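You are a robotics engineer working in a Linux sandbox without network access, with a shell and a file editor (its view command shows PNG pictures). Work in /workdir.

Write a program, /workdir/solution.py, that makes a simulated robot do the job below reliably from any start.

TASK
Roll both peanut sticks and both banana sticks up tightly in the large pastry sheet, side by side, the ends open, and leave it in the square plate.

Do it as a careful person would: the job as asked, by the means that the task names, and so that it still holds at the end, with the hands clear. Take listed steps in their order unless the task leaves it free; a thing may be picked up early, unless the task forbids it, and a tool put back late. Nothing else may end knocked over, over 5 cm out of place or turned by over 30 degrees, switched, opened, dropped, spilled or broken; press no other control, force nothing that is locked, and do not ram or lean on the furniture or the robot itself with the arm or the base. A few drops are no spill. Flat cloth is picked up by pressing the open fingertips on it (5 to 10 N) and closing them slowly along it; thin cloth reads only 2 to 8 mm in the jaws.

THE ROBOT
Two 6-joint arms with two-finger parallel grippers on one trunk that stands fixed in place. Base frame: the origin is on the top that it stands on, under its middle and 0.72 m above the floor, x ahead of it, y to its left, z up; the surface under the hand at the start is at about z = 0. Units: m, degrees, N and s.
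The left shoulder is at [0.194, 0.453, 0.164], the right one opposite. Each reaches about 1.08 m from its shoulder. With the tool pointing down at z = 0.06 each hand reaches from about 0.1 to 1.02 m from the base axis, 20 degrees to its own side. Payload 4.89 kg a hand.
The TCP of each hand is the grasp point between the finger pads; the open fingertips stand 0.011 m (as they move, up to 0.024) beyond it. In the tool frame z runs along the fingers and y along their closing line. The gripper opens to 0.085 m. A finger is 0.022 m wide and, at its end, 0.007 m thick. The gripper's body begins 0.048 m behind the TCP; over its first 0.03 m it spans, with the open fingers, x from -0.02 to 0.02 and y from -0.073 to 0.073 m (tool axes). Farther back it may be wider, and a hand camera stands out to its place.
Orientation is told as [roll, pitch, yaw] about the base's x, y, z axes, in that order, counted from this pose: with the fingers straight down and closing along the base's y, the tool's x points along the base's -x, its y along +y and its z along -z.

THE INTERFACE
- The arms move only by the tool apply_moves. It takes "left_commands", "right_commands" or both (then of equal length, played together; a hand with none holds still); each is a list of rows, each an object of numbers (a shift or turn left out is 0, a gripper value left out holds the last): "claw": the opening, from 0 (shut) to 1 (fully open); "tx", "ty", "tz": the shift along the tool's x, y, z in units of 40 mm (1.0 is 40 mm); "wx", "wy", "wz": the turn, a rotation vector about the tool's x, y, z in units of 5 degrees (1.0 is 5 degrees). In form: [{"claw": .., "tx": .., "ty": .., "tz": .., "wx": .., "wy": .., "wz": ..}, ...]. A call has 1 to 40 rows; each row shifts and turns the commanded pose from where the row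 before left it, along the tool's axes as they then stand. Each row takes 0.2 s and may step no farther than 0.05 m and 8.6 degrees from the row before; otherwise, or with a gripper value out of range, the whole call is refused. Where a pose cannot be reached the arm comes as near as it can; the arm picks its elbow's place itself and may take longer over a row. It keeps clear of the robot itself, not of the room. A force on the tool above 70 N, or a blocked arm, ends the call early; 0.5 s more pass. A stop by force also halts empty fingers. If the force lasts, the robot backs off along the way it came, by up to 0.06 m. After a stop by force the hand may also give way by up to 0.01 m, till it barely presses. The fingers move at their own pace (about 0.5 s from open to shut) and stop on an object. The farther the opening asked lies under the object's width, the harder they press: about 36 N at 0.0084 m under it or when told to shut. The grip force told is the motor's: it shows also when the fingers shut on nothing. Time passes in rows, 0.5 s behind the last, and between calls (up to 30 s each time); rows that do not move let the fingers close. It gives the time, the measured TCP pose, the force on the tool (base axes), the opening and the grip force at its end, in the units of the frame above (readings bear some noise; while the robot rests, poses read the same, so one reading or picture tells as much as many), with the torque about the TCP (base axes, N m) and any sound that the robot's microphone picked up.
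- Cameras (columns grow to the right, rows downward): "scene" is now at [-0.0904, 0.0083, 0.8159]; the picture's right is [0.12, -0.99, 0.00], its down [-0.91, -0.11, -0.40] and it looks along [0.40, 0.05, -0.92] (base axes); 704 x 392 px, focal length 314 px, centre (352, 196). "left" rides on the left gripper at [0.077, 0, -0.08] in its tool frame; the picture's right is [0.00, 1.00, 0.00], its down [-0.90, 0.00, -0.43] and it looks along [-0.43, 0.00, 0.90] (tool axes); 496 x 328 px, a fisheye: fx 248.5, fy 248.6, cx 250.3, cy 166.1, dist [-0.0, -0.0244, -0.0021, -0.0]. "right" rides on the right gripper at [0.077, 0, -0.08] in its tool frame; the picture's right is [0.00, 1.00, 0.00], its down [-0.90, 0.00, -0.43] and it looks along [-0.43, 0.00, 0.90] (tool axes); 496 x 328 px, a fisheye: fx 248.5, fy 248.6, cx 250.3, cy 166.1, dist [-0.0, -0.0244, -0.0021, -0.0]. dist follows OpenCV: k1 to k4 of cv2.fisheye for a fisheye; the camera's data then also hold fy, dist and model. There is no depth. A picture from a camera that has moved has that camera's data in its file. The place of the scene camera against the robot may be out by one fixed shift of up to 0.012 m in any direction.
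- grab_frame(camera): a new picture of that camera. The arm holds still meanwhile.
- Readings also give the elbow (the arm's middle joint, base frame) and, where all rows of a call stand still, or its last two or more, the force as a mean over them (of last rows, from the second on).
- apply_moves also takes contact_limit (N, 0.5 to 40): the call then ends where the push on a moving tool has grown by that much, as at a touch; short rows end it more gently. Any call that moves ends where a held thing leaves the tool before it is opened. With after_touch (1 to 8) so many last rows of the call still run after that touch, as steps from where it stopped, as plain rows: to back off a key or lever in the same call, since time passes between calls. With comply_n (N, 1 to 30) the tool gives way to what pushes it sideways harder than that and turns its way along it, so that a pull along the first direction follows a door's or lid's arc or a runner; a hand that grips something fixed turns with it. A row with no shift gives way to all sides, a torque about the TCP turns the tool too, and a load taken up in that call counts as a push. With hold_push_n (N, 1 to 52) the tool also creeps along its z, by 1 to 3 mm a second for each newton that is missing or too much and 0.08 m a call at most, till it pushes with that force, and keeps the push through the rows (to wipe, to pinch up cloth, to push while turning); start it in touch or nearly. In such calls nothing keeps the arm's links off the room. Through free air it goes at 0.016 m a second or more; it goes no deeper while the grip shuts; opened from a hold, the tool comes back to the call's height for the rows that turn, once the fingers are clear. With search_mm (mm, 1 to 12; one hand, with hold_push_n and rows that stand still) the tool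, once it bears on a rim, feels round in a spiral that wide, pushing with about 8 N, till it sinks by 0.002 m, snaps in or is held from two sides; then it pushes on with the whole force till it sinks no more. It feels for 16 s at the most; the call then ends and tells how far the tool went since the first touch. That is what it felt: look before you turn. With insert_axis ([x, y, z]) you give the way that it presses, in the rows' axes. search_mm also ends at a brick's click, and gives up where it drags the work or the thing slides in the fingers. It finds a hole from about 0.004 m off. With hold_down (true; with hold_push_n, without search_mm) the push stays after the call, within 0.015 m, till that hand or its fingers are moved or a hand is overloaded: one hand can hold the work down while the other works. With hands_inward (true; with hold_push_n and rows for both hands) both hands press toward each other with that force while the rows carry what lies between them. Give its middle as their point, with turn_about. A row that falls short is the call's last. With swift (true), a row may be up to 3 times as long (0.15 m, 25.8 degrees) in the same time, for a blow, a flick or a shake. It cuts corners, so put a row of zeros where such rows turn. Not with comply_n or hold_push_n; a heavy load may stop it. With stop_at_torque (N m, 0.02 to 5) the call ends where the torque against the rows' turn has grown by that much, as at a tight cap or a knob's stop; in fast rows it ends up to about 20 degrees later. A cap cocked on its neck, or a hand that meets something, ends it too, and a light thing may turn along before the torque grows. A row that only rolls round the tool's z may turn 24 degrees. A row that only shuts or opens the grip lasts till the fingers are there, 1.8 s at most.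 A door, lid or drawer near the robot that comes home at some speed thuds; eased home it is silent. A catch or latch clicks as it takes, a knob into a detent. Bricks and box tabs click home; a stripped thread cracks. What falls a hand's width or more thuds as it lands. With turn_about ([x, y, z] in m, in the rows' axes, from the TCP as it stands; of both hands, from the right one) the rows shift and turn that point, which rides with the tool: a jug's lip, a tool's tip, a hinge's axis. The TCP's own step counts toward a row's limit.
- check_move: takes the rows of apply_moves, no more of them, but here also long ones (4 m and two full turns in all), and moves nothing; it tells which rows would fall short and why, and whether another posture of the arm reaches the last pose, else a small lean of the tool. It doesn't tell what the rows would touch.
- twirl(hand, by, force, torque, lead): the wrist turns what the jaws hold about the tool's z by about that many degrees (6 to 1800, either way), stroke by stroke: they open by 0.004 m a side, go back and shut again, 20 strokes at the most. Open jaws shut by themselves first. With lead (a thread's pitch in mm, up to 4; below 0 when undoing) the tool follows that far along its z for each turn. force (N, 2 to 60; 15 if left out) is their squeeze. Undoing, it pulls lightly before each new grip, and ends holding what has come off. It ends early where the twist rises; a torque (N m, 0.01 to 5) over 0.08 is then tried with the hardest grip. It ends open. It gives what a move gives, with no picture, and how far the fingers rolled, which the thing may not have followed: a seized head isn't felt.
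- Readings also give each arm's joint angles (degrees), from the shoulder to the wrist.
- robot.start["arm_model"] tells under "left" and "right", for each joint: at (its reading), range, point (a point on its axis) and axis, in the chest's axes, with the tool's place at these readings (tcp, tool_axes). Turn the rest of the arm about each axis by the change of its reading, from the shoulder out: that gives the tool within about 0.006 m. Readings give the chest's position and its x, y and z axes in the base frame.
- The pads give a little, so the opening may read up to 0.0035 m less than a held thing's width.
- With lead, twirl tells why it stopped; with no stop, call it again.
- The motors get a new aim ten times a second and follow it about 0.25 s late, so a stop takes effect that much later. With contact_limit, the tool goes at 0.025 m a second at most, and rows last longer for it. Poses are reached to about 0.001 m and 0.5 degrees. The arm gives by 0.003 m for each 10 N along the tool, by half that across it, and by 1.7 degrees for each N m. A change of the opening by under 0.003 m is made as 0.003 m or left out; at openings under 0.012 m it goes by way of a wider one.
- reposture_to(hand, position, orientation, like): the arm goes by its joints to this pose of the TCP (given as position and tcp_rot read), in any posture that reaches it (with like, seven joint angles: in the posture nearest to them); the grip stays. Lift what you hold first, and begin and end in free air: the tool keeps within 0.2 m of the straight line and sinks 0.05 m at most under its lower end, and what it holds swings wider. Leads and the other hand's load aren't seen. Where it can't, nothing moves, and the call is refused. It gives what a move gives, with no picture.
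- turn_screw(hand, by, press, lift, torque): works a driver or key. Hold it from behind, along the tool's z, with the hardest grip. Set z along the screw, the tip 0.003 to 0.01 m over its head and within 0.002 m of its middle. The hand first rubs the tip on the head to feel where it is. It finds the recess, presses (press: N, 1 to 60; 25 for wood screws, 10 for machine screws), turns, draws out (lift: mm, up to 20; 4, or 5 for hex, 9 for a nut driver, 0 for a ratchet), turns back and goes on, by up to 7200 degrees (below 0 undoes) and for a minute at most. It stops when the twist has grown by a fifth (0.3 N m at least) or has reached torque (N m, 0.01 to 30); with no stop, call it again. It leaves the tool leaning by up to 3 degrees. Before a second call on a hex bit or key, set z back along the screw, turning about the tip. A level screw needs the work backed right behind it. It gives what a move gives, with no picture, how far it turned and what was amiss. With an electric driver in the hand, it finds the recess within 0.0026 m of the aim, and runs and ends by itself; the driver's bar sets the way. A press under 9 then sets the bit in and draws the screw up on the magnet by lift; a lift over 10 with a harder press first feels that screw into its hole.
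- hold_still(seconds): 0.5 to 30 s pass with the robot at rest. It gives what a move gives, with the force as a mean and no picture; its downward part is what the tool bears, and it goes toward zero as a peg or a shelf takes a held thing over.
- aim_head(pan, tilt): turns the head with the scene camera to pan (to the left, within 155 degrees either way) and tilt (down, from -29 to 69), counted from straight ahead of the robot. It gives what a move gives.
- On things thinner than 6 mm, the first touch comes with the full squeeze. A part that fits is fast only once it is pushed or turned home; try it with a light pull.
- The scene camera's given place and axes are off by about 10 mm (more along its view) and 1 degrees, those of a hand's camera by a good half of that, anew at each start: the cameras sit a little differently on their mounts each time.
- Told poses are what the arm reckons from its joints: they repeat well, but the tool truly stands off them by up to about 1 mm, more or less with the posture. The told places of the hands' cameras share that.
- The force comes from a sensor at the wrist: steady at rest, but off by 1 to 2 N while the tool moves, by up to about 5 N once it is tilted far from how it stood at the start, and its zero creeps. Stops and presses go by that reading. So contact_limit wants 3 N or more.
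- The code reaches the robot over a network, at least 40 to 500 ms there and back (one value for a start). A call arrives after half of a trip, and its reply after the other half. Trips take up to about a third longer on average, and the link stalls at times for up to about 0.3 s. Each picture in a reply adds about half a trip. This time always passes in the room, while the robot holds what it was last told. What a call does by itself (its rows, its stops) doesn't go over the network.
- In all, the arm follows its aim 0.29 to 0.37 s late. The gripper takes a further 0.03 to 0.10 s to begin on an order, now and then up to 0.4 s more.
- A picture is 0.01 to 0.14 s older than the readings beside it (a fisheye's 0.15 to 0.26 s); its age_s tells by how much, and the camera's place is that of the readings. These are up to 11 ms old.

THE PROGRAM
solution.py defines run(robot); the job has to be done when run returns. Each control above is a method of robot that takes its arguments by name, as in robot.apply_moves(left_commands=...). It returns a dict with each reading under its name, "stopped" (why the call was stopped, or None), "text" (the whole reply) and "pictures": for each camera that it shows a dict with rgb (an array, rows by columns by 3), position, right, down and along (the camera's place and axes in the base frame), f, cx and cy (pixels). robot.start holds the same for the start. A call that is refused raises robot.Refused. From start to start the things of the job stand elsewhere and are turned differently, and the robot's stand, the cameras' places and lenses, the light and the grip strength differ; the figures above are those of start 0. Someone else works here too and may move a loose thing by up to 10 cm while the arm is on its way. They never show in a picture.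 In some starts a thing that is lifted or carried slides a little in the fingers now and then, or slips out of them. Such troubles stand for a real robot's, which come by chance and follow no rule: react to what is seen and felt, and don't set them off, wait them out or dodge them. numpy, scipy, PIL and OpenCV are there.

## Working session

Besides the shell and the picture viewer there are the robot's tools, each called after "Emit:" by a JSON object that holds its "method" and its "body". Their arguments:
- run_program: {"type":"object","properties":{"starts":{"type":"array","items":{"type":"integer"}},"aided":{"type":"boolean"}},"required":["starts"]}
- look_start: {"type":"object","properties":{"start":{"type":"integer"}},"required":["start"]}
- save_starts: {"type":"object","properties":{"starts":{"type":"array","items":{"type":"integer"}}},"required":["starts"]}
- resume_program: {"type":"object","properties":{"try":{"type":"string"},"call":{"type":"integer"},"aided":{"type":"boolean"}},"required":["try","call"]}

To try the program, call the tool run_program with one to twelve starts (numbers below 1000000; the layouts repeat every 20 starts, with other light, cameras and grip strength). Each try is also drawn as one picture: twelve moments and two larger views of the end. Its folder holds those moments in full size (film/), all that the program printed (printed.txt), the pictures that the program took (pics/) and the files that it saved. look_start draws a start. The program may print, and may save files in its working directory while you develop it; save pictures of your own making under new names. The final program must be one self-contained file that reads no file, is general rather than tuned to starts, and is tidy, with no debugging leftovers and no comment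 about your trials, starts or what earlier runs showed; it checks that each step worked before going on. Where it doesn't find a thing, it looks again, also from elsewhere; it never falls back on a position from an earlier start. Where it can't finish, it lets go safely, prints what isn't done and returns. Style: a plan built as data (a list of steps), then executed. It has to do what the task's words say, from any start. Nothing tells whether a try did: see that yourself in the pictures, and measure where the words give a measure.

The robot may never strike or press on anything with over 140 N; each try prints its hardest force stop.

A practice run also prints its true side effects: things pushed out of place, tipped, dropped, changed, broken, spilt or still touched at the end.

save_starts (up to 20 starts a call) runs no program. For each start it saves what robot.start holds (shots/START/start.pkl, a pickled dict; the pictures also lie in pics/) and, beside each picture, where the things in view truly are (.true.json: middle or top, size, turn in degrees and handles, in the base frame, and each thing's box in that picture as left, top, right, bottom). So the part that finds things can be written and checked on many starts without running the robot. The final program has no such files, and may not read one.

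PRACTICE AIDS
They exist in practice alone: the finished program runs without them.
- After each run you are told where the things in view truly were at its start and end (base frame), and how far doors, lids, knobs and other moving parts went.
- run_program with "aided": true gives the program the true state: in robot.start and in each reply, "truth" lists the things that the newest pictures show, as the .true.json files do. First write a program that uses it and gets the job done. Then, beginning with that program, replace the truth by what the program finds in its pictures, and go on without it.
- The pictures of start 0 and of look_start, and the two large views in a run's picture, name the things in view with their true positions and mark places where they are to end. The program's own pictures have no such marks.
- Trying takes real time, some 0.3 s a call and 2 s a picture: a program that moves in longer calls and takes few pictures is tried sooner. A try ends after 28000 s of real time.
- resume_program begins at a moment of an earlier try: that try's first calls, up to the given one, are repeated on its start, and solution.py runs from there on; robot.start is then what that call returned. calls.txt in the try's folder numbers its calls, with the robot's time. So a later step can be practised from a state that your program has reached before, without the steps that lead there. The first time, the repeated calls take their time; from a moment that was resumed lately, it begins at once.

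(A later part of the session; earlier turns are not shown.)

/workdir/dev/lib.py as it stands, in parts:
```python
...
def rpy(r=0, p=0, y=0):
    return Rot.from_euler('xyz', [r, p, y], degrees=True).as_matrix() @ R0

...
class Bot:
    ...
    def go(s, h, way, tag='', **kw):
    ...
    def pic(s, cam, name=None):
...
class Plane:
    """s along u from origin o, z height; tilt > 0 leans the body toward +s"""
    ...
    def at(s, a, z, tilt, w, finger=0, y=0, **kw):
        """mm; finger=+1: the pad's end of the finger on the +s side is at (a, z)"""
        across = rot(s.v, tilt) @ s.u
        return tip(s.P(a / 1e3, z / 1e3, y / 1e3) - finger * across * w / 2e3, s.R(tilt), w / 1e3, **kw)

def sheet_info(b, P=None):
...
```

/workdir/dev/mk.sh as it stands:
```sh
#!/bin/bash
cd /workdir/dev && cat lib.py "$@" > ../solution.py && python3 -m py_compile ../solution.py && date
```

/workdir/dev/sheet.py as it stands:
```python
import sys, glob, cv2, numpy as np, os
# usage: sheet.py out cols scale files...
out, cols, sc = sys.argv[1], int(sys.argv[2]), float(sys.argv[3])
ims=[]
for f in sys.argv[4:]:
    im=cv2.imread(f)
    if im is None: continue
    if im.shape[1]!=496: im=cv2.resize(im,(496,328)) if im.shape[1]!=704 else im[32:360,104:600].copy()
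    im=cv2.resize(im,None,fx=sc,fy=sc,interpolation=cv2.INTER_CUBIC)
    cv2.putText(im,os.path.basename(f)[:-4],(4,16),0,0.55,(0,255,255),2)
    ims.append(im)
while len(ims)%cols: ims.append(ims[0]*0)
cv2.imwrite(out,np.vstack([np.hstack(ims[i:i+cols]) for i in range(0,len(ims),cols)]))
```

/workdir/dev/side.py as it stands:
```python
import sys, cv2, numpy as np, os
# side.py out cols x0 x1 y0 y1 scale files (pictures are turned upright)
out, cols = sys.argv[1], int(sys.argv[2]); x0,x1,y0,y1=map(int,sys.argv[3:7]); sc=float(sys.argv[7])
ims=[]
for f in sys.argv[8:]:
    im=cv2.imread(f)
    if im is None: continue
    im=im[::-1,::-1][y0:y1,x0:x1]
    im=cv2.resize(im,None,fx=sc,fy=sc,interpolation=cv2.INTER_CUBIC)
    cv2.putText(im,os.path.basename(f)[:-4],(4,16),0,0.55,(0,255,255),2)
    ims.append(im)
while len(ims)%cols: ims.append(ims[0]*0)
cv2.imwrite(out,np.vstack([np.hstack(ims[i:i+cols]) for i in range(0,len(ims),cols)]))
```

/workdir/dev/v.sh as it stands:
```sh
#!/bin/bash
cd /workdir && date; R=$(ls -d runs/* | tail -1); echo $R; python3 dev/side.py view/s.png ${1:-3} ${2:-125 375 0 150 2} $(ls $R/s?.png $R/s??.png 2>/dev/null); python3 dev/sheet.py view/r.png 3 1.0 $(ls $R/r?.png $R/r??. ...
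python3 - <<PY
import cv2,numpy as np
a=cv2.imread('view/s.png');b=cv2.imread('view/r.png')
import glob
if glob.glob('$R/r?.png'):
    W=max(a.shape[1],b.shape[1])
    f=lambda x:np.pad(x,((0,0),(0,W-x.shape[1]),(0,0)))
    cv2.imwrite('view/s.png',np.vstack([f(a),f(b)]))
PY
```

Emit:
{"method": "run_program", "body": {"starts": [3], "aided": true}}

```text
start 3: the program ran to its end; ended at 47 s after 21 calls; force stops 0; side effects: none; picture: runs/014_start3/film.png
truly, at the start (base frame, m): plate top [0.48, -0.201, 0.004], turned 90.0 degrees; large pastry sheet middle [0.25, 0.001, 0.008], its own corners [[0.15, 0.062, 0.008], [0.152, -0.063, 0.008], [0.35, -0.06, 0.008], [0.348, 0.065, 0.008]], 100% lying open; peanut stick middle [0.235, 0.275, 0.012], turned 3.0 degrees; peanut stick middle [0.237, 0.234, 0.012], turned 3.0 degrees; banana stick middle [0.24, 0.193, 0.012], turned 3.0 degrees; banana stick middle [0.242, 0.152, 0.012], turned 3.0 degrees; wide bowl middle [0.462, 0.023, 0.041], turned 90.0 degrees; peanut roll middle [0.538, -0.141, 0.011], turned 126.0 degrees; pastry wrapper middle [0.483, 0.01, 0.011], its own corners [[0.51, -0.009, 0.022], [0.496, 0.035, 0.009], [0.455, 0.027, 0.008], [0.466, -0.011, 0.01]], 100% lying open; peanut roll middle [0.53, -0.147, 0.009], turned 123.0 degrees; pastry wrapper middle [0.475, -0.001, 0.008], its own corners [[0.499, -0.017, 0.019], [0.501, 0.021, 0.006], [0.445, 0.015, 0.005], [0.454, -0.022, 0.01]], 100% lying open; pastry wrapper middle [0.48, 0.016, 0.009], its own corners [[0.514, -0.002, 0.023], [0.493, 0.041, 0.008], [0.448, 0.034, 0.006], [0.462, -0.008, 0.008]], 100% lying open; peanut roll middle [0.521, -0.154, 0.009], turned 123.0 degrees; pastry wrapper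 middle [0.498, 0.038, 0.01], its own corners [[0.517, 0.018, 0.02], [0.508, 0.061, 0.027], [0.481, 0.057, 0.004], [0.481, 0.012, 0.004]], 93% lying open; pastry wrapper middle [0.484, 0.023, 0.008], its own corners [[0.517, 0.007, 0.022], [0.499, 0.046, 0.011], [0.452, 0.038, 0.006], [0.464, -0.001, 0.008]], 100% lying open; peanut roll middle [0.619, 0.031, 0.009], turned 106.0 degrees
truly, at the end (base frame, m): plate top [0.48, -0.201, 0.004], turned 90.0 degrees; large pastry sheet middle [0.251, -0.017, 0.008], its own corners [[0.188, -0.116, 0.006], [0.313, -0.116, 0.004], [0.313, 0.082, 0.008], [0.188, 0.082, 0.008]], 100% lying open; peanut stick middle [0.251, -0.023, 0.033], turned 0.0 degrees; peanut stick middle [0.251, -0.039, 0.033], turned 0.0 degrees; banana stick middle [0.249, -0.023, 0.016], turned 0.0 degrees; banana stick middle [0.249, -0.039, 0.016], turned 0.0 degrees; rolling board middle [0.25, 0.001, 0.004], turned -89.0 degrees; wide bowl middle [0.462, 0.023, 0.041], turned 90.0 degrees; pastry wrapper middle [0.462, 0.014, 0.01], its own corners [[0.491, 0.004, 0.012], [0.475, 0.04, 0.008], [0.436, 0.027, 0.006], [0.453, -0.016, 0.01]], 100% lying open; pastry wrapper middle [0.466, 0.003, 0.009], its own corners [[0.494, -0.014, 0.015], [0.487, 0.025, 0.008], [0.439, 0.019, 0.005], [0.443, -0.019, 0.01]], 100% lying open; pastry wrapper middle [0.469, 0.016, 0.01], its own corners [[0.505, 0.012, 0.014], [0.477, 0.047, 0.006], [0.435, 0.021, 0.006], [0.457, -0.016, 0.01]], 100% lying open; pastry wrapper middle [0.475, -0.001, 0.008], its own corners [[0.499, -0.017, 0.019], [0.501, 0.021, 0.006], [0.445, 0.015, 0.005], [0.454, -0.022, 0.01]], 100% lying open; pastry wrapper middle [0.483, 0.01, 0.011], its own corners [[0.51, -0.009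, 0.022], [0.496, 0.035, 0.009], [0.455, 0.027, 0.008], [0.466, -0.011, 0.01]], 100% lying open; pastry wrapper middle [0.48, 0.016, 0.009], its own corners [[0.514, -0.002, 0.023], [0.493, 0.041, 0.008], [0.448, 0.034, 0.006], [0.462, -0.008, 0.008]], 100% lying open; pastry wrapper middle [0.481, 0.027, 0.007], its own corners [[0.516, 0.016, 0.02], [0.495, 0.056, 0.012], [0.445, 0.035, 0.005], [0.463, 0.0, 0.008]], 100% lying open; pastry wrapper middle [0.484, 0.023, 0.008], its own corners [[0.517, 0.007, 0.022], [0.499, 0.046, 0.011], [0.452, 0.038, 0.006], [0.464, -0.001, 0.008]], 100% lying open
gf=0.7 
[5] up left rows=3 t=12.9 real=5.7 p=[0.2493 0.0013 0.1071] err=[-0.7  0.3 -1.9] rot=[0.0, 0.2, 1.5] F=[0.4, -0.3, 0.1] T=[0.04, 0.06, 0.0] w=0.0503 gf=0.0 
    sheet [[188, -116, 6], [313, -116, 4], [313, 82, 8], [188, 82, 8]] top 0.009 open 1.0
     [('p', 235, 275, 12, 3.0, 0), ('p', 237, 234, 12, 3.0, 0), ('b', 240, 193, 12, 3.0, 0), ('b', 242, 152, 12, 3.0, 0)]
A [ 0.2505 -0.116   0.005 ] B [0.2505 0.082  0.008 ] th 90.0
[7] over left rows=6 t=15.0 real=2.1 p=[0.2422 0.1728 0.0574] err=[0.9 0.3 0.9] rot=[0.0, 25.0, 2.9] F=[1.1, -0.6, 0.0] T=[0.07, 0.19, -0.05] w=0.0662 gf=0.0 
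[8] gather left rows=14 t=18.9 real=6.2 p=[0.2441 0.1724 0.0316] err=[ 0.1 -0.3 -0.7] rot=[0.1, 25.0, 2.9] F=[0.9, -0.6, -1.0] T=[0.08, 0.19, -0.06] w=0.0314 gf=2.8 
[9] carry left rows=10 t=21.6 real=6.5 p=[ 0.2526 -0.0325  0.0664] err=[-1.  -0.5 -1.4] rot=[0.2, 24.8, -0.3] F=[1.6, 0.0, -0.9] T=[-0.01, 0.28, -0.01] w=0.0314 gf=2.8 
[10] place left rows=11 t=24.8 real=8.2 p=[ 0.2536 -0.0311  0.0872] err=[0.4 0.9 0. ] rot=[0.1, 24.9, 0.3] F=[1.5, -0.9, -0.5] T=[0.13, 0.27, -0.08] w=0.0374 gf=0.0 
[11] over left rows=9 t=27.3 real=3.1 p=[0.2368 0.2537 0.0563] err=[ 0.5 -0.8 -0.2] rot=[-0.3, 25.3, 2.9] F=[1.3, -0.9, 0.0] T=[0.14, 0.21, -0.07] w=0.0662 gf=0.0 
[12] gather left rows=13 t=31.0 real=6.7 p=[0.2384 0.2546 0.0323] err=[-0.6 -0.1  0. ] rot=[0.2, 24.9, 3.1] F=[0.9, -0.5, -0.7] T=[0.07, 0.17, -0.04] w=0.0326 gf=3.8 
[13] carry left rows=12 t=35.0 real=9.8 p=[ 0.2524 -0.0323  0.0825] err=[-1.1 -0.3 -1.3] rot=[0.0, 24.7, -0.3] F=[1.0, -0.1, -0.6] T=[0.03, 0.19, -0.04] w=0.0326 gf=3.1 
[14] place left rows=11 t=38.9 real=5.5 p=[ 0.2532 -0.0324  0.103 ] err=[-0.  -0.4 -0.2] rot=[0.4, 25.3, 0.4] F=[0.9, -0.5, -0.3] T=[0.07, 0.19, -0.04] w=0.0374 gf=0.1 
    sheet [[188, -116, 6], [313, -116, 4], [313, 82, 8], [188, 82, 8]] top 0.009 open 1.0
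     [('p', 251, -23, 33, 0.0, 0), ('p', 251, -39, 33, 0.0, 1), ('b', 249, -23, 16, 0.0, 0), ('b', 249, -39, 16, 0.0, 0)]
SHORT: ['left hand out of reach, approached as far as the arm can: row 17 (row 17: joint 6 at its end (1 is at the shoulder); short by 0.003 m and 3.0 degrees)']
[16] over A left rows=29 t=43.2 real=4.5 p=[ 0.2639 -0.0429  0.1623] err=[13.4 86.9 96.6] rot=[0.3, -0.4, 124.5] F=[0.0, -0.6, -0.2] T=[0.08, 0.0, -0.01] w=0.0374 gf=0.0 
CHECK obs ok
[19] observer right rows=15 t=47.3 real=4.2 p=[ 0.1236 -0.0922  0.0495] err=[-0.  -0.  -0.5] rot=[0.0, -35.7, 20.0] F=[-0.5, 1.1, 1.9] T=[-0.1, 0.08, -0.07] w=0.0851 gf=0.1
```

```bash
cd /workdir; dev/v.sh 3 "0 496 0 328 1"; R=$(ls -d runs/* | tail -1); tail -1 $R/calls.txt; head -12 $R/printed.txt | cut -c1-200
```

```text
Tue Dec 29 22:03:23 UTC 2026
runs/014_start3
21 47.4 s grab_frame
pivot [ 0.25964805 -0.00834961  0.008     ]
[1]  left rows=14 t=5.2 real=3.8 p=[ 0.2589 -0.0083  0.129 ] err=[-0.7  0.   0. ] rot=[0.1, 0.1, -92.3] F=[0.6, 0.1, -0.5] w=0.0503 gf=0.1 stop=None
[1]  right rows=14 t=5.2 real=3.8 p=[ 0.4205 -0.3498  0.3001] err=[0.5 0.2 0.1] rot=[0.0, 0.0, 0.0] F=[0.8, 0.4, -0.1] w=0.0851 gf=0.0 stop=None
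[2] down left rows=7 t=7.3 real=8.4 p=[ 0.2593 -0.0084  0.0301] err=[-0.3 -0.1  1.6] rot=[0.0, -0.1, -92.1] F=[-0.8, 0.8, 5.8] T=[0.05, 0.1, 0.0] w=0.0503 gf=0.6 
[3] press left rows=2 t=8.4 real=9.8 p=[ 0.2593 -0.0084  0.0301] err=[-0.3 -0.1  1.6] rot=[0.0, -0.1, -92.1] F=[-0.6, 0.5, 5.6] T=[0.04, 0.12, 0.0] w=0.0503 gf=0.7 
[4] twist left rows=12 t=11.6 real=34.9 p=[ 0.2599 -0.0088  0.0302] err=[ 0.6 -0.4  0.1] rot=[-0.1, -0.1, 3.5] F=[1.0, -0.2, 6.0] T=[0.07, -0.05, -0.16] w=0.0503 gf=0.7 
[5] up left rows=3 t=12.9 real=5.7 p=[0.2493 0.0013 0.1071] err=[-0.7  0.3 -1.9] rot=[0.0, 0.2, 1.5] F=[0.4, -0.3, 0.1] T=[0.04, 0.06, 0.0] w=0.0503 gf=0.0 
    sheet [[188, -116, 6], [313, -116, 4], [313, 82, 8], [188, 82, 8]] top 0.009 open 1.0
     [('p', 235, 275, 12, 3.0, 0), ('p', 237, 234, 12, 3.0, 0), ('b', 240, 193, 12, 3.0, 0), ('b', 242, 152, 12, 3.0, 0)]
A [ 0.2505 -0.116   0.005 ] B [0.2505 0.082  0.008 ] th 90.0
[7] over left rows=6 t=15.0 real=2.1 p=[0.2422 0.1728 0.0574] err=[0.9 0.3 0.9] rot=[0.0, 25.0, 2.9] F=[1.1, -0.6, 0.0] T=[0.07, 0.19, -0.05] w=0.0662 gf=0.0 
[8] gather left rows=14 t=18.9 real=6.2 p=[0.2441 0.1724 0.0316] err=[ 0.1 -0.3 -0.7] rot=[0.1, 25.0, 2.9] F=[0.9, -0.6, -1.0] T=[0.08, 0.19, -0.06] w=0.0314 gf=2.8 
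```

View /workdir/view/s.png

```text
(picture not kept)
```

```bash
cd /workdir; python3 - <<'EOF'
import pickle, numpy as np
s=pickle.load(open('shots/3/start.pkl','rb'))
for h in ('left','right'):
    m=s['arm_model'][h]
    print(h, m)
    print(s[h+'_joint angles'], s[h+'_position'], s[h+'_tcp_rot'])
print([k for k in s])
EOF
python3 dev/side.py view/s.png 1 130 380 20 150 5 runs/014_start3/s0.png
```

```text
left {'at': [-18.58, -18.88, 0.0, 108.36, 89.53, 89.98, -18.51], 'range': [[-170.0, 170.0], [-95.0, 112.0], [0.0, 0.0], [2.0, 164.0], [-66.0, 273.0], [-170.0, 170.0], [-175.0, 175.0]], 'point': [[0.06, 0.42, 0.0], [0.104, 0.2892, 0.0], [0.104, 0.2892, 0.0], [-0.0682, 0.3695, 0.4022], [0.3034, 0.4944, 0.4058], [0.3439, 0.374, 0.4058], [0.4387, 0.4059, 0.3058]], 'axis': [[0.0, 0.0, -1.0], [-0.3186, 0.9479, 0.0], [0.0, 0.0, 0.0], [-0.3186, 0.9479, 0.0], [0.3186, -0.9479, 0.0], [0.9479, 0.3186, 0.0009], [-0.001, 0.0001, 1.0]], 'slides': [False, False, False, False, False, False, False], 'tcp': [0.4389, 0.4059, 0.1638], 'tool_axes': [[-1.0, -0.0011, -0.001], [-0.0011, 1.0, -0.0001], [0.001, -0.0001, -1.0]]}
[-18.6, -18.9, 0.0, 108.4, 89.5, 90.0, -18.5] [0.4388, 0.4059, 0.3279] [0.0, -0.1, 0.1]
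right {'at': [23.5, 15.15, 0.0, 80.41, 95.55, 90.02, 23.48], 'range': [[-170.0, 170.0], [-95.0, 112.0], [0.0, 0.0], [2.0, 164.0], [-66.0, 273.0], [-170.0, 170.0], [-175.0, 175.0]], 'point': [[0.06, -0.42, 0.0], [0.005, -0.2934, 0.0], [0.005, -0.2934, 0.0], [0.1591, -0.3693, 0.4103], [0.5169, -0.2137, 0.3723], [0.4662, -0.0973, 0.3723], [0.558, -0.0574, 0.2723]], 'axis': [[0.0, 0.0, 1.0], [-0.3987, 0.9171, 0.0], [0.0, 0.0, 0.0], [-0.3987, 0.9171, 0.0], [0.3987, -0.9171, 0.0], [-0.9171, -0.3987, 0.0], [0.0001, -0.0004, -1.0]], 'slides': [False, False, False, False, False, False, False], 'tcp': [0.558, -0.0575, 0.1303], 'tool_axes': [[-1.0, -0.0004, -0.0001], [-0.0004, 1.0, -0.0004], [0.0001, -0.0004, -1.0]]}
[23.5, 15.2, 0.0, 80.4, 95.6, 90.0, 23.5] [0.558, -0.0576, 0.2942] [0.0, 0.0, 0.0]
['stopped', 'text', 'time_s', 'left_position', 'left_tcp_rot', 'left_contact_force', 'left_torque', 'left_width', 'left_finger_force', 'left_joint angles', 'left_elbow', 'right_position', 'right_tcp_rot', 'right_contact_force', 'right_torque', 'right_width', 'right_finger_force', 'right_joint angles', 'right_elbow', 'chest position', 'chest axes', 'head pan, tilt', 'pictures', 'arm_model']
```

View /workdir/view/s.png

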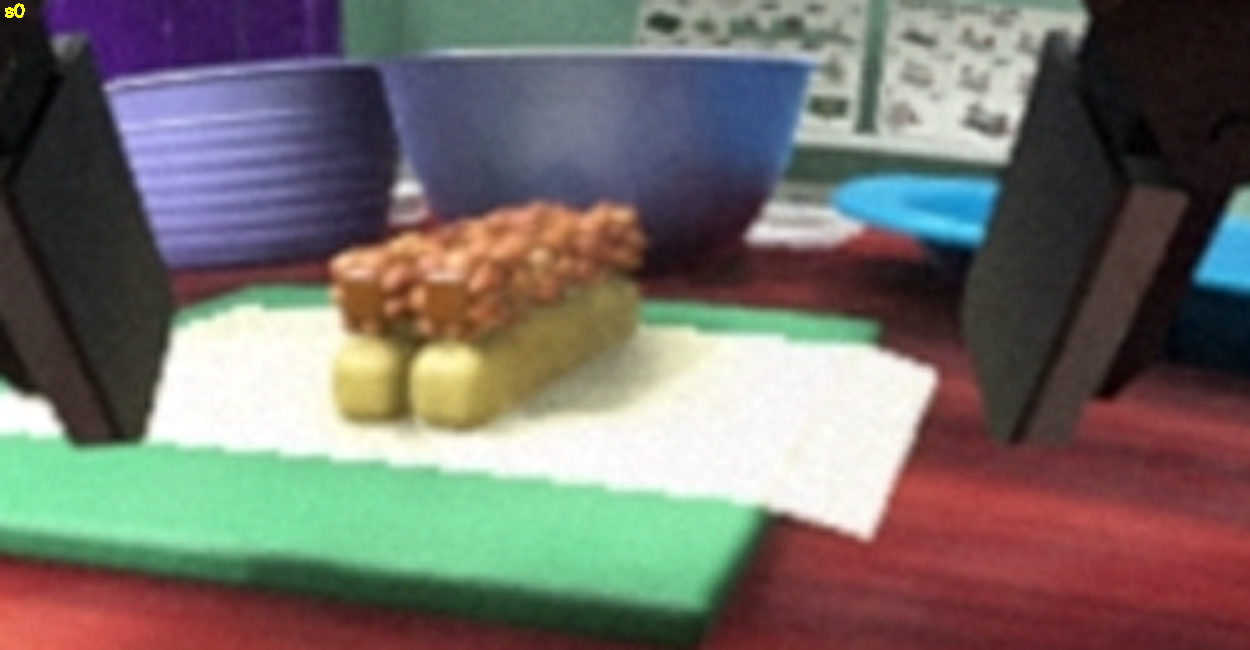

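```bash
cd /workdir/dev; cat > e14.py <<'EOF'
def run(robot):
    b = Bot(robot)
    P = Plane([0.2505, -0.116], 90, cam=90)
    def look(n):
        b.pic('right', 's' + n); sheet_info(b, P)
    p = [0.26, -0.06, 0.16]
    b.go('left', [dict(p=p, R=rpy(0, 0, 124)), dict(R=rpy(0, 0, 0), deg=22), dict(R=rpy(0, 0, -120), deg=22), dict(R=rpy(0, 0, -180), deg=22), P.at(-6, 40, -20, 22, -1)], 'over')
    b.go('left', [P.at(-5, 8, -20, 22, -1, step=0.02)], 'near')
    b.go('left', [P.at(-5, 2.2, -20, 22, -1, n=2)], 'down')
    look('0'); b.pic('left', 'r0')
    b.go('left', [P.at(2, 2.4, -20, 22, -1, n=3)], 'in')
    look('1')
    b.go('left', [P.at(2.5, 6, -23, 22, -1, n=1), P.at(3.5, 10, -27, 22, -1, n=1)], 'up')
    look('2')
    b.go('left', [P.at(7, 14, -31, 22, -1, n=1), P.at(11, 16, -35, 22, -1, n=1)], 'up2')
    look('3'); b.pic('left', 'r3')
    b.go('left', [P.at(12, 16, -35, x, -1, n=1) for x in (16, 10, 5, 0, 0)], 'shut')
    look('4'); b.pic('left', 'r4')
EOF
./mk.sh e14.py
```

```text
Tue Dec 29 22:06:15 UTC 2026
```

Emit:
{"method": "resume_program", "body": {"try": "runs/014_start3", "call": 21, "aided": true}}

```text
start 3: the program ran to its end; ended at 61 s after 15 calls; force stops 0; side effects: big wrapper is still touched; picture: runs/015_start3/film.png
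truly, at the start (base frame, m): plate top [0.48, -0.201, 0.004], turned 90.0 degrees; large pastry sheet middle [0.25, 0.001, 0.008], its own corners [[0.15, 0.062, 0.008], [0.152, -0.063, 0.008], [0.35, -0.06, 0.008], [0.348, 0.065, 0.008]], 100% lying open; peanut stick middle [0.235, 0.275, 0.012], turned 3.0 degrees; peanut stick middle [0.237, 0.234, 0.012], turned 3.0 degrees; banana stick middle [0.24, 0.193, 0.012], turned 3.0 degrees; banana stick middle [0.242, 0.152, 0.012], turned 3.0 degrees; wide bowl middle [0.462, 0.023, 0.041], turned 90.0 degrees; peanut roll middle [0.538, -0.141, 0.011], turned 126.0 degrees; pastry wrapper middle [0.483, 0.01, 0.011], its own corners [[0.51, -0.009, 0.022], [0.496, 0.035, 0.009], [0.455, 0.027, 0.008], [0.466, -0.011, 0.01]], 100% lying open; peanut roll middle [0.53, -0.147, 0.009], turned 123.0 degrees; pastry wrapper middle [0.475, -0.001, 0.008], its own corners [[0.499, -0.017, 0.019], [0.501, 0.021, 0.006], [0.445, 0.015, 0.005], [0.454, -0.022, 0.01]], 100% lying open; pastry wrapper middle [0.48, 0.016, 0.009], its own corners [[0.514, -0.002, 0.023], [0.493, 0.041, 0.008], [0.448, 0.034, 0.006], [0.462, -0.008, 0.008]], 100% lying open; peanut roll middle [0.521, -0.154, 0.009], turned 123.0 degrees; pastry wrapper middle [0.498, 0.038, 0.01], its own corners [[0.517, 0.018, 0.02], [0.508, 0.061, 0.027], [0.481, 0.057, 0.004], [0.481, 0.012, 0.004]], 93% lying open; pastry wrapper middle [0.484, 0.023, 0.008], its own corners [[0.517, 0.007, 0.022], [0.499, 0.046, 0.011], [0.452, 0.038, 0.006], [0.464, -0.001, 0.008]], 100% lying open; peanut roll middle [0.619, 0.031, 0.009], turned 106.0 degrees
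truly, at the end (base frame, m): large pastry sheet middle [0.251, -0.018, 0.01], its own corners [[0.195, -0.116, 0.004], [0.311, -0.115, 0.02], [0.313, 0.081, 0.008], [0.188, 0.081, 0.008]], 99% lying open; peanut stick middle [0.25, 0.03, 0.018], turned 2.0 degrees; peanut stick middle [0.252, -0.041, 0.033], turned 0.0 degrees; banana stick middle [0.249, -0.01, 0.017], turned 1.0 degrees; banana stick middle [0.25, -0.041, 0.017], turned 0.0 degrees; rolling board middle [0.25, 0.001, 0.004], turned -89.0 degrees; square plate middle [0.48, -0.201, 0.018], turned 90.0 degrees; pastry wrapper middle [0.466, 0.003, 0.009], its own corners [[0.494, -0.014, 0.015], [0.487, 0.025, 0.008], [0.439, 0.019, 0.005], [0.443, -0.019, 0.01]], 100% lying open; pastry wrapper middle [0.462, 0.014, 0.01], its own corners [[0.491, 0.004, 0.012], [0.475, 0.04, 0.008], [0.436, 0.027, 0.006], [0.453, -0.016, 0.01]], 100% lying open; wide bowl middle [0.462, 0.023, 0.041], turned 90.0 degrees; pastry wrapper middle [0.469, 0.016, 0.01], its own corners [[0.505, 0.012, 0.014], [0.477, 0.047, 0.006], [0.435, 0.021, 0.006], [0.457, -0.016, 0.01]], 100% lying open; filling tray middle [0.239, 0.213, 0.006], turned -87.0 degrees; ribbed bowl middle [0.47, 0.179, 0.041], turned 90.0 degrees; container lid middle [0.636, 0.037, 0.003], turned 88.0 degrees
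[1] over left rows=19 t=52.0 real=5.0 p=[ 0.2506 -0.1201  0.0663] err=[ 0.1 -0.1 -0.3] rot=[-20.0, -0.1, 179.9] F=[-0.3, 0.6, 0.4] T=[-0.11, -0.04, -0.03] w=0.0226 gf=0.0 
[2] near left rows=2 t=53.1 real=1.3 p=[ 0.2507 -0.1196  0.035 ] err=[ 0.2 -0.6  0.4] rot=[-19.8, -0.2, 180.0] F=[-0.1, -0.1, 0.7] T=[0.0, -0.02, -0.01] w=0.0226 gf=0.1 
[3] down left rows=2 t=54.2 real=8.6 p=[ 0.2512 -0.1193  0.029 ] err=[ 0.7 -0.3  0.2] rot=[-19.8, -0.2, 180.0] F=[-0.2, 0.7, 0.4] T=[-0.11, -0.05, -0.03] w=0.0226 gf=0.1 
    sheet [[0, 62, 6], [0, -62, 4], [198, -62, 8], [198, 63, 8]] top 0.009 open 1.0
     [('p', 147, 1, 18, 2.0, 134), ('p', 75, -1, 33, 0.0, 0), ('b', 106, 2, 17, 0.0, 90), ('b', 75, 2, 17, 0.0, 0)]
[6] in left rows=3 t=55.8 real=9.2 p=[ 0.2499 -0.1129  0.0295] err=[-0.6 -0.9  0.5] rot=[-20.2, 0.1, -180.0] F=[-0.2, 0.1, -0.1] T=[0.0, -0.04, -0.04] w=0.0226 gf=0.1 
    sheet [[0, 62, 6], [0, -62, 5], [198, -62, 8], [198, 63, 8]] top 0.01 open 1.0
     [('p', 146, 1, 18, 2.0, 135), ('p', 75, -1, 33, 0.0, 0), ('b', 106, 2, 17, 0.0, 90), ('b', 75, 2, 17, 0.0, 0)]
[8] up left rows=2 t=57.1 real=13.6 p=[ 0.2502 -0.1127  0.0362] err=[-0.3  1.  -0.4] rot=[-26.8, 0.2, 180.0] F=[-0.9, 0.8, -0.5] T=[-0.04, -0.14, -0.11] w=0.0226 gf=0.1 
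    sheet [[0, 62, 7], [0, -60, 6], [198, -62, 8], [198, 63, 8]] top 0.017 open 1.0
     [('p', 146, 1, 18, 2.0, 135), ('p', 75, -1, 33, 0.0, 0), ('b', 106, 2, 17, 0.0, 90), ('b', 75, 2, 17, 0.0, 0)]
[10] up2 left rows=2 t=58.4 real=12.6 p=[ 0.251  -0.1106  0.0425] err=[ 0.5 -0.7  0.3] rot=[-35.1, -0.1, 180.0] F=[-0.2, 1.2, -0.4] T=[-0.08, -0.04, -0.07] w=0.0226 gf=0.1 
    sheet [[0, 60, 12], [2, -62, 20], [198, -62, 8], [198, 63, 8]] top 0.024 open 1.0
     [('p', 146, 1, 18, 2.0, 135), ('p', 75, -1, 33, 0.0, 0), ('b', 106, 2, 17, 0.0, 90), ('b', 75, 2, 17, 0.0, 0)]
[13] shut left rows=5 t=60.4 real=22.0 p=[ 0.2506 -0.1176  0.0356] err=[ 0.1  0.4 -0.4] rot=[-35.0, 0.2, 180.0] F=[-0.1, 2.3, -0.1] T=[-0.11, -0.03, -0.05] w=0.0015 gf=38.6 
    sheet [[0, 55, 4], [0, -60, 20], [197, -62, 8], [197, 63, 8]] top 0.023 open 0.99
     [('p', 146, 1, 18, 2.0, 135), ('p', 75, -1, 33, 0.0, 0), ('b', 106, 2, 17, 1.0, 90), ('b', 75, 1, 17, 0.0, 0)]
```

```bash
cd /workdir; dev/v.sh 3 "180 346 30 140 3"; R=$(ls -d runs/* | tail -1); tail -1 $R/calls.txt
```

```text
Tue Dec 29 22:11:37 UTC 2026
runs/015_start3
36 60.7 s grab_frame
```

View /workdir/view/s.png

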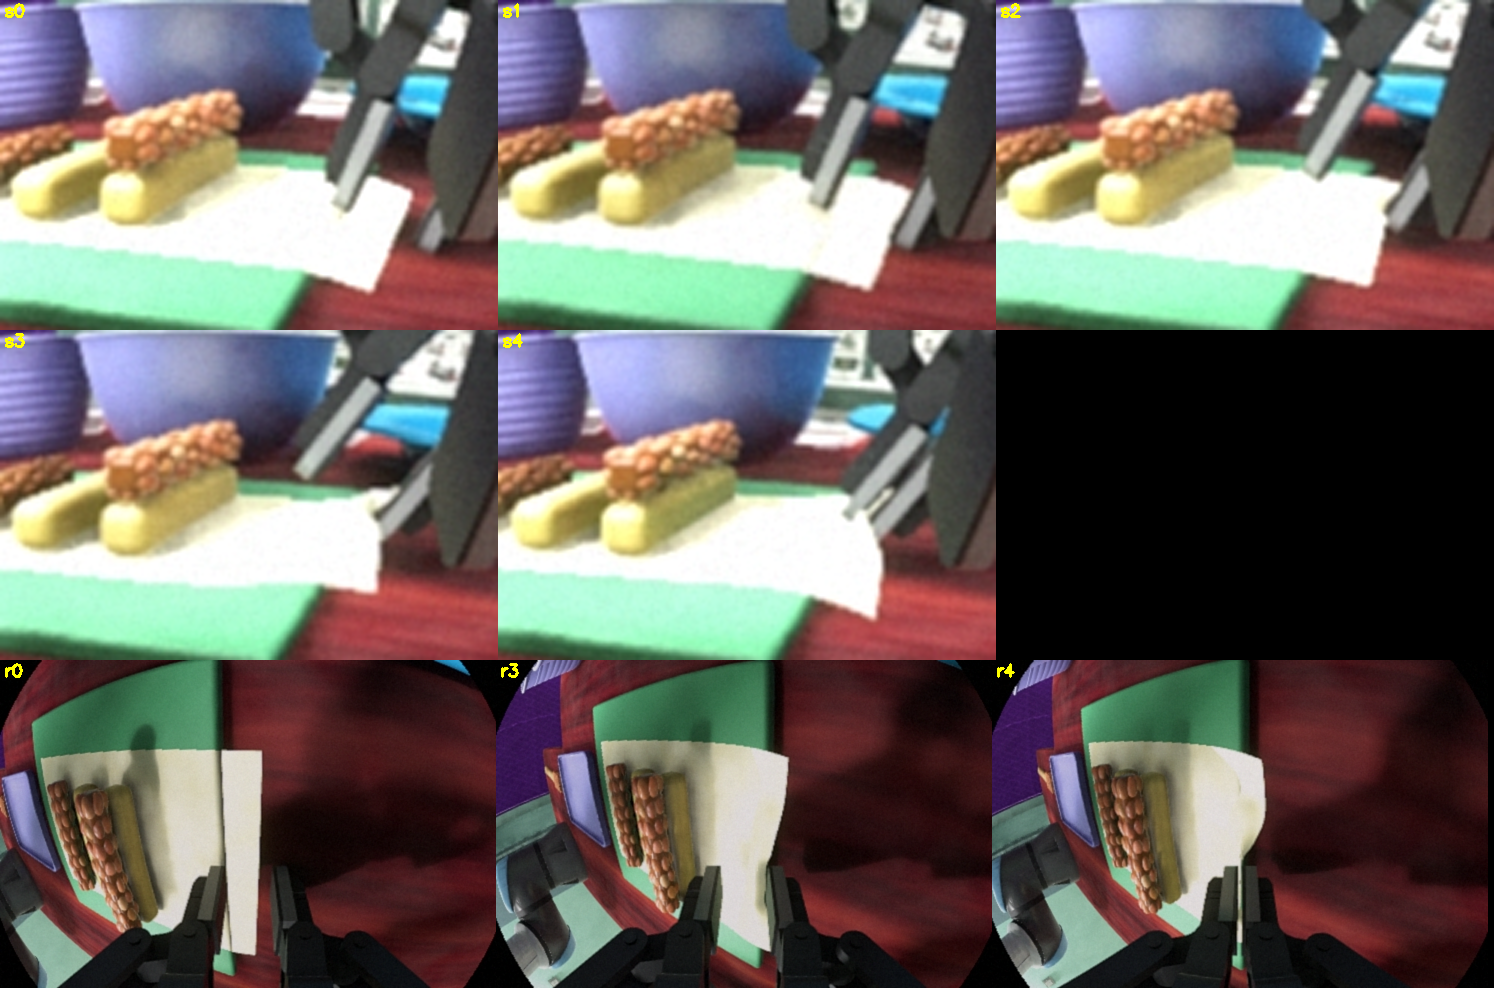

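```bash
cd /workdir; ls runs/015_start3/film runs/014_start3/film; cat runs/015_start3/calls.txt | sed -n 18,28p
```

```text
runs/014_start3/film:
00_0s.png
01_5s.png
02_5s.png
03_12s.png
04_19s.png
05_25s.png
06_25s.png
07_31s.png
08_39s.png
09_47s.png
10_47s.png
11_47s.png

runs/015_start3/film:
00_0s.png
01_5s.png
02_12s.png
03_19s.png
04_25s.png
05_31s.png
06_31s.png
07_39s.png
08_47s.png
09_53s.png
10_58s.png
11_61s.png
18 43.3 s grab_frame
19 43.5 s check_move
20 47.3 s apply_moves
21 47.4 s grab_frame
22 52.0 s apply_moves
23 53.1 s apply_moves
24 54.2 s apply_moves
25 54.3 s grab_frame
26 54.4 s grab_frame
27 55.8 s apply_moves
28 55.9 s grab_frame
```

View /workdir/runs/015_start3/film.png

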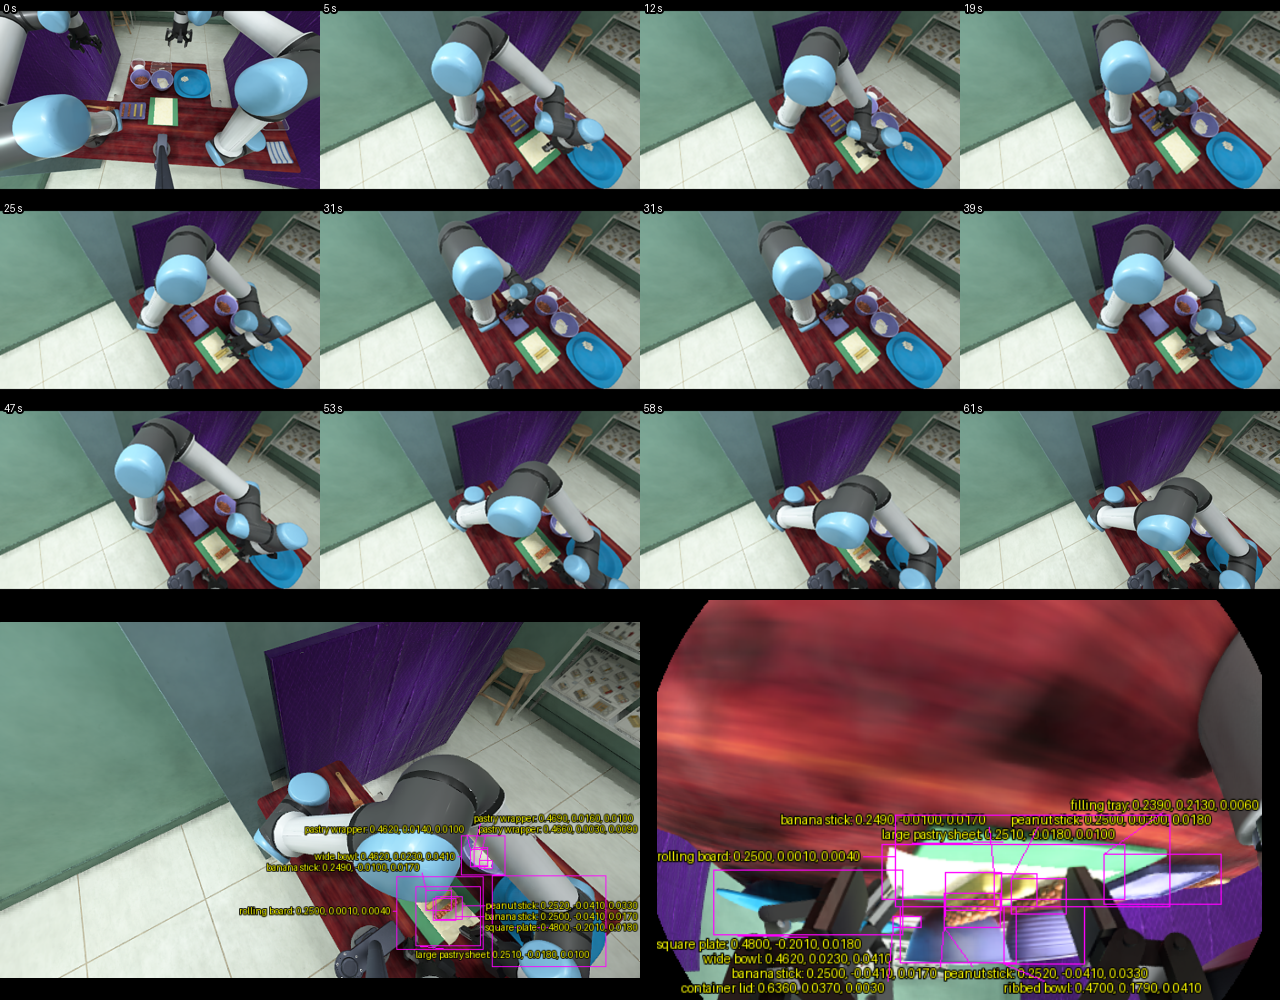

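```bash
cd /workdir/dev; cat > e15.py <<'EOF'
def run(robot):
    b = Bot(robot)
    P = Plane([0.2505, -0.116], 90, cam=90)
    def look(n):
        b.pic('right', 's' + n); sheet_info(b, P)
    w = 34
    look('0')
    b.go('left', [P.at(-5, 2.4, -20, w, -1, n=1), P.at(-5, 2.4, -20, w, -1, n=1)][:0] + [P.at(-5, 8, -20, w, -1, n=2)], 'open')
    look('1')
    b.go('left', [P.at(-5, 2.2, -20, w, -1, n=2)], 'down')
    look('2')
    b.go('left', [P.at(2, 2.4, -20, w, -1, n=3)], 'in')
    look('3')
    b.go('left', [P.at(2.5, 6, -23, w, -1, n=1), P.at(3.5, 10, -27, w, -1, n=1)], 'up')
    look('4')
EOF
./mk.sh e15.py
```

```text
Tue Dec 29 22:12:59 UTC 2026
```

Emit:
{"method": "resume_program", "body": {"try": "runs/015_start3", "call": 23, "aided": true}}

```text
start 3: the program ran to its end; ended at 59 s after 9 calls; force stops 0; side effects: big wrapper is still touched; picture: runs/016_start3/film.png
truly, at the start (base frame, m): plate top [0.48, -0.201, 0.004], turned 90.0 degrees; large pastry sheet middle [0.25, 0.001, 0.008], its own corners [[0.15, 0.062, 0.008], [0.152, -0.063, 0.008], [0.35, -0.06, 0.008], [0.348, 0.065, 0.008]], 100% lying open; peanut stick middle [0.235, 0.275, 0.012], turned 3.0 degrees; peanut stick middle [0.237, 0.234, 0.012], turned 3.0 degrees; banana stick middle [0.24, 0.193, 0.012], turned 3.0 degrees; banana stick middle [0.242, 0.152, 0.012], turned 3.0 degrees; wide bowl middle [0.462, 0.023, 0.041], turned 90.0 degrees; peanut roll middle [0.538, -0.141, 0.011], turned 126.0 degrees; pastry wrapper middle [0.483, 0.01, 0.011], its own corners [[0.51, -0.009, 0.022], [0.496, 0.035, 0.009], [0.455, 0.027, 0.008], [0.466, -0.011, 0.01]], 100% lying open; peanut roll middle [0.53, -0.147, 0.009], turned 123.0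 degrees; pastry wrapper middle [0.475, -0.001, 0.008], its own corners [[0.499, -0.017, 0.019], [0.501, 0.021, 0.006], [0.445, 0.015, 0.005], [0.454, -0.022, 0.01]], 100% lying open; pastry wrapper middle [0.48, 0.016, 0.009], its own corners [[0.514, -0.002, 0.023], [0.493, 0.041, 0.008], [0.448, 0.034, 0.006], [0.462, -0.008, 0.008]], 100% lying open; peanut roll middle [0.521, -0.154, 0.009], turned 123.0 degrees; pastry wrapper middle [0.498, 0.038, 0.01], its own corners [[0.517, 0.018, 0.02], [0.508, 0.061, 0.027], [0.481, 0.057, 0.004], [0.481, 0.012, 0.004]], 93% lying open; pastry wrapper middle [0.484, 0.023, 0.008], its own corners [[0.517, 0.007, 0.022], [0.499, 0.046, 0.011], [0.452, 0.038, 0.006], [0.464, -0.001, 0.008]], 100% lying open; peanut roll middle [0.619, 0.031, 0.009], turned 106.0 degrees
truly, at the end (base frame, m): plate top [0.48, -0.201, 0.004], turned 90.0 degrees; large pastry sheet middle [0.251, -0.017, 0.009], its own corners [[0.188, -0.116, 0.012], [0.312, -0.116, 0.008], [0.313, 0.082, 0.008], [0.188, 0.082, 0.008]], 100% lying open; peanut stick middle [0.25, 0.03, 0.018], turned 2.0 degrees; peanut stick middle [0.252, -0.041, 0.033], turned 0.0 degrees; banana stick middle [0.249, -0.01, 0.017], turned 0.0 degrees; banana stick middle [0.249, -0.041, 0.017], turned 0.0 degrees; rolling board middle [0.25, 0.001, 0.004], turned -89.0 degrees; pastry wrapper middle [0.466, 0.003, 0.009], its own corners [[0.494, -0.014, 0.015], [0.487, 0.025, 0.008], [0.439, 0.019, 0.005], [0.443, -0.019, 0.01]], 100% lying open; pastry wrapper middle [0.462, 0.014, 0.01], its own corners [[0.491, 0.004, 0.012], [0.475, 0.04, 0.008], [0.436, 0.027, 0.006], [0.453, -0.016, 0.01]], 100% lying open; square plate middle [0.48, -0.201, 0.018], turned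 90.0 degrees; wide bowl middle [0.462, 0.023, 0.041], turned 90.0 degrees; pastry wrapper middle [0.475, -0.001, 0.008], its own corners [[0.499, -0.017, 0.019], [0.501, 0.021, 0.006], [0.445, 0.015, 0.005], [0.454, -0.022, 0.01]], 100% lying open; pastry wrapper middle [0.469, 0.016, 0.01], its own corners [[0.505, 0.012, 0.014], [0.477, 0.047, 0.006], [0.435, 0.021, 0.006], [0.457, -0.016, 0.01]], 100% lying open; pastry wrapper middle [0.483, 0.01, 0.011], its own corners [[0.51, -0.009, 0.022], [0.496, 0.035, 0.009], [0.455, 0.027, 0.008], [0.466, -0.011, 0.01]], 100% lying open; pastry wrapper middle [0.48, 0.016, 0.009], its own corners [[0.514, -0.002, 0.023], [0.493, 0.041, 0.008], [0.448, 0.034, 0.006], [0.462, -0.008, 0.008]], 100% lying open; pastry wrapper middle [0.484, 0.023, 0.008], its own corners [[0.517, 0.007, 0.022], [0.499, 0.046, 0.011], [0.452, 0.038, 0.006], [0.464, -0.001, 0.008]], 100% lying open
    sheet [[0, 62, 6], [0, -62, 4], [198, -62, 8], [198, 63, 8]] top 0.009 open 1.0
     [('p', 93, 0, 33, 0.0, 0), ('p', 77, 0, 33, 0.0, 1), ('b', 93, 2, 16, 0.0, 0), ('b', 77, 2, 16, 0.0, 0)]
[2] open left rows=2 t=54.3 real=4.8 p=[ 0.2508 -0.1133  0.0355] err=[ 0.3 -0.3 -0.2] rot=[-20.2, 0.1, 180.0] F=[-0.4, 0.3, -0.2] T=[-0.01, -0.07, -0.04] w=0.0344 gf=0.0 
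    sheet [[0, 62, 6], [0, -62, 4], [198, -62, 8], [198, 63, 8]] top 0.009 open 1.0
     [('p', 146, 1, 18, 2.0, 135), ('p', 75, -1, 33, 0.0, 0), ('b', 106, 2, 17, 0.0, 90), ('b', 75, 2, 17, 0.0, 0)]
[4] down left rows=2 t=55.6 real=12.6 p=[ 0.2506 -0.1131  0.0302] err=[ 0.1 -0.1  0.3] rot=[-20.2, 0.1, 180.0] F=[-0.3, 0.8, 0.1] T=[-0.11, -0.06, -0.03] w=0.0344 gf=0.0 
    sheet [[0, 62, 6], [0, -62, 4], [198, -62, 8], [198, 63, 8]] top 0.009 open 1.0
     [('p', 146, 1, 18, 2.0, 135), ('p', 75, -1, 33, 0.0, 0), ('b', 106, 2, 17, 0.0, 90), ('b', 75, 2, 17, 0.0, 0)]
[6] in left rows=3 t=57.1 real=8.6 p=[ 0.2509 -0.1059  0.0304] err=[0.4 0.1 0.3] rot=[-20.2, 0.1, -180.0] F=[-0.3, 0.2, 0.1] T=[-0.03, -0.05, -0.06] w=0.0344 gf=0.1 
    sheet [[0, 62, 6], [0, -62, 5], [198, -62, 8], [198, 63, 8]] top 0.01 open 1.0
     [('p', 146, 1, 18, 2.0, 135), ('p', 75, -1, 33, 0.0, 0), ('b', 106, 2, 17, 0.0, 90), ('b', 75, 2, 17, 0.0, 0)]
[8] up left rows=2 t=58.4 real=12.4 p=[ 0.2503 -0.1078  0.0382] err=[-0.2  0.1 -0.3] rot=[-27.1, 0.4, 180.0] F=[-0.1, 1.0, -0.7] T=[-0.06, -0.04, -0.05] w=0.0344 gf=0.2 
    sheet [[0, 62, 12], [0, -62, 8], [198, -62, 8], [198, 63, 8]] top 0.017 open 1.0
     [('p', 146, 1, 18, 2.0, 135), ('p', 75, -1, 33, 0.0, 0), ('b', 106, 2, 17, 0.0, 90), ('b', 75, 2, 17, 0.0, 0)]
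```

```bash
cd /workdir; dev/v.sh 3 "180 346 30 140 3"; R=$(ls -d runs/* | tail -1); tail -1 $R/calls.txt
```

```text
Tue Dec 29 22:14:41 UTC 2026
runs/016_start3
32 58.5 s grab_frame
```

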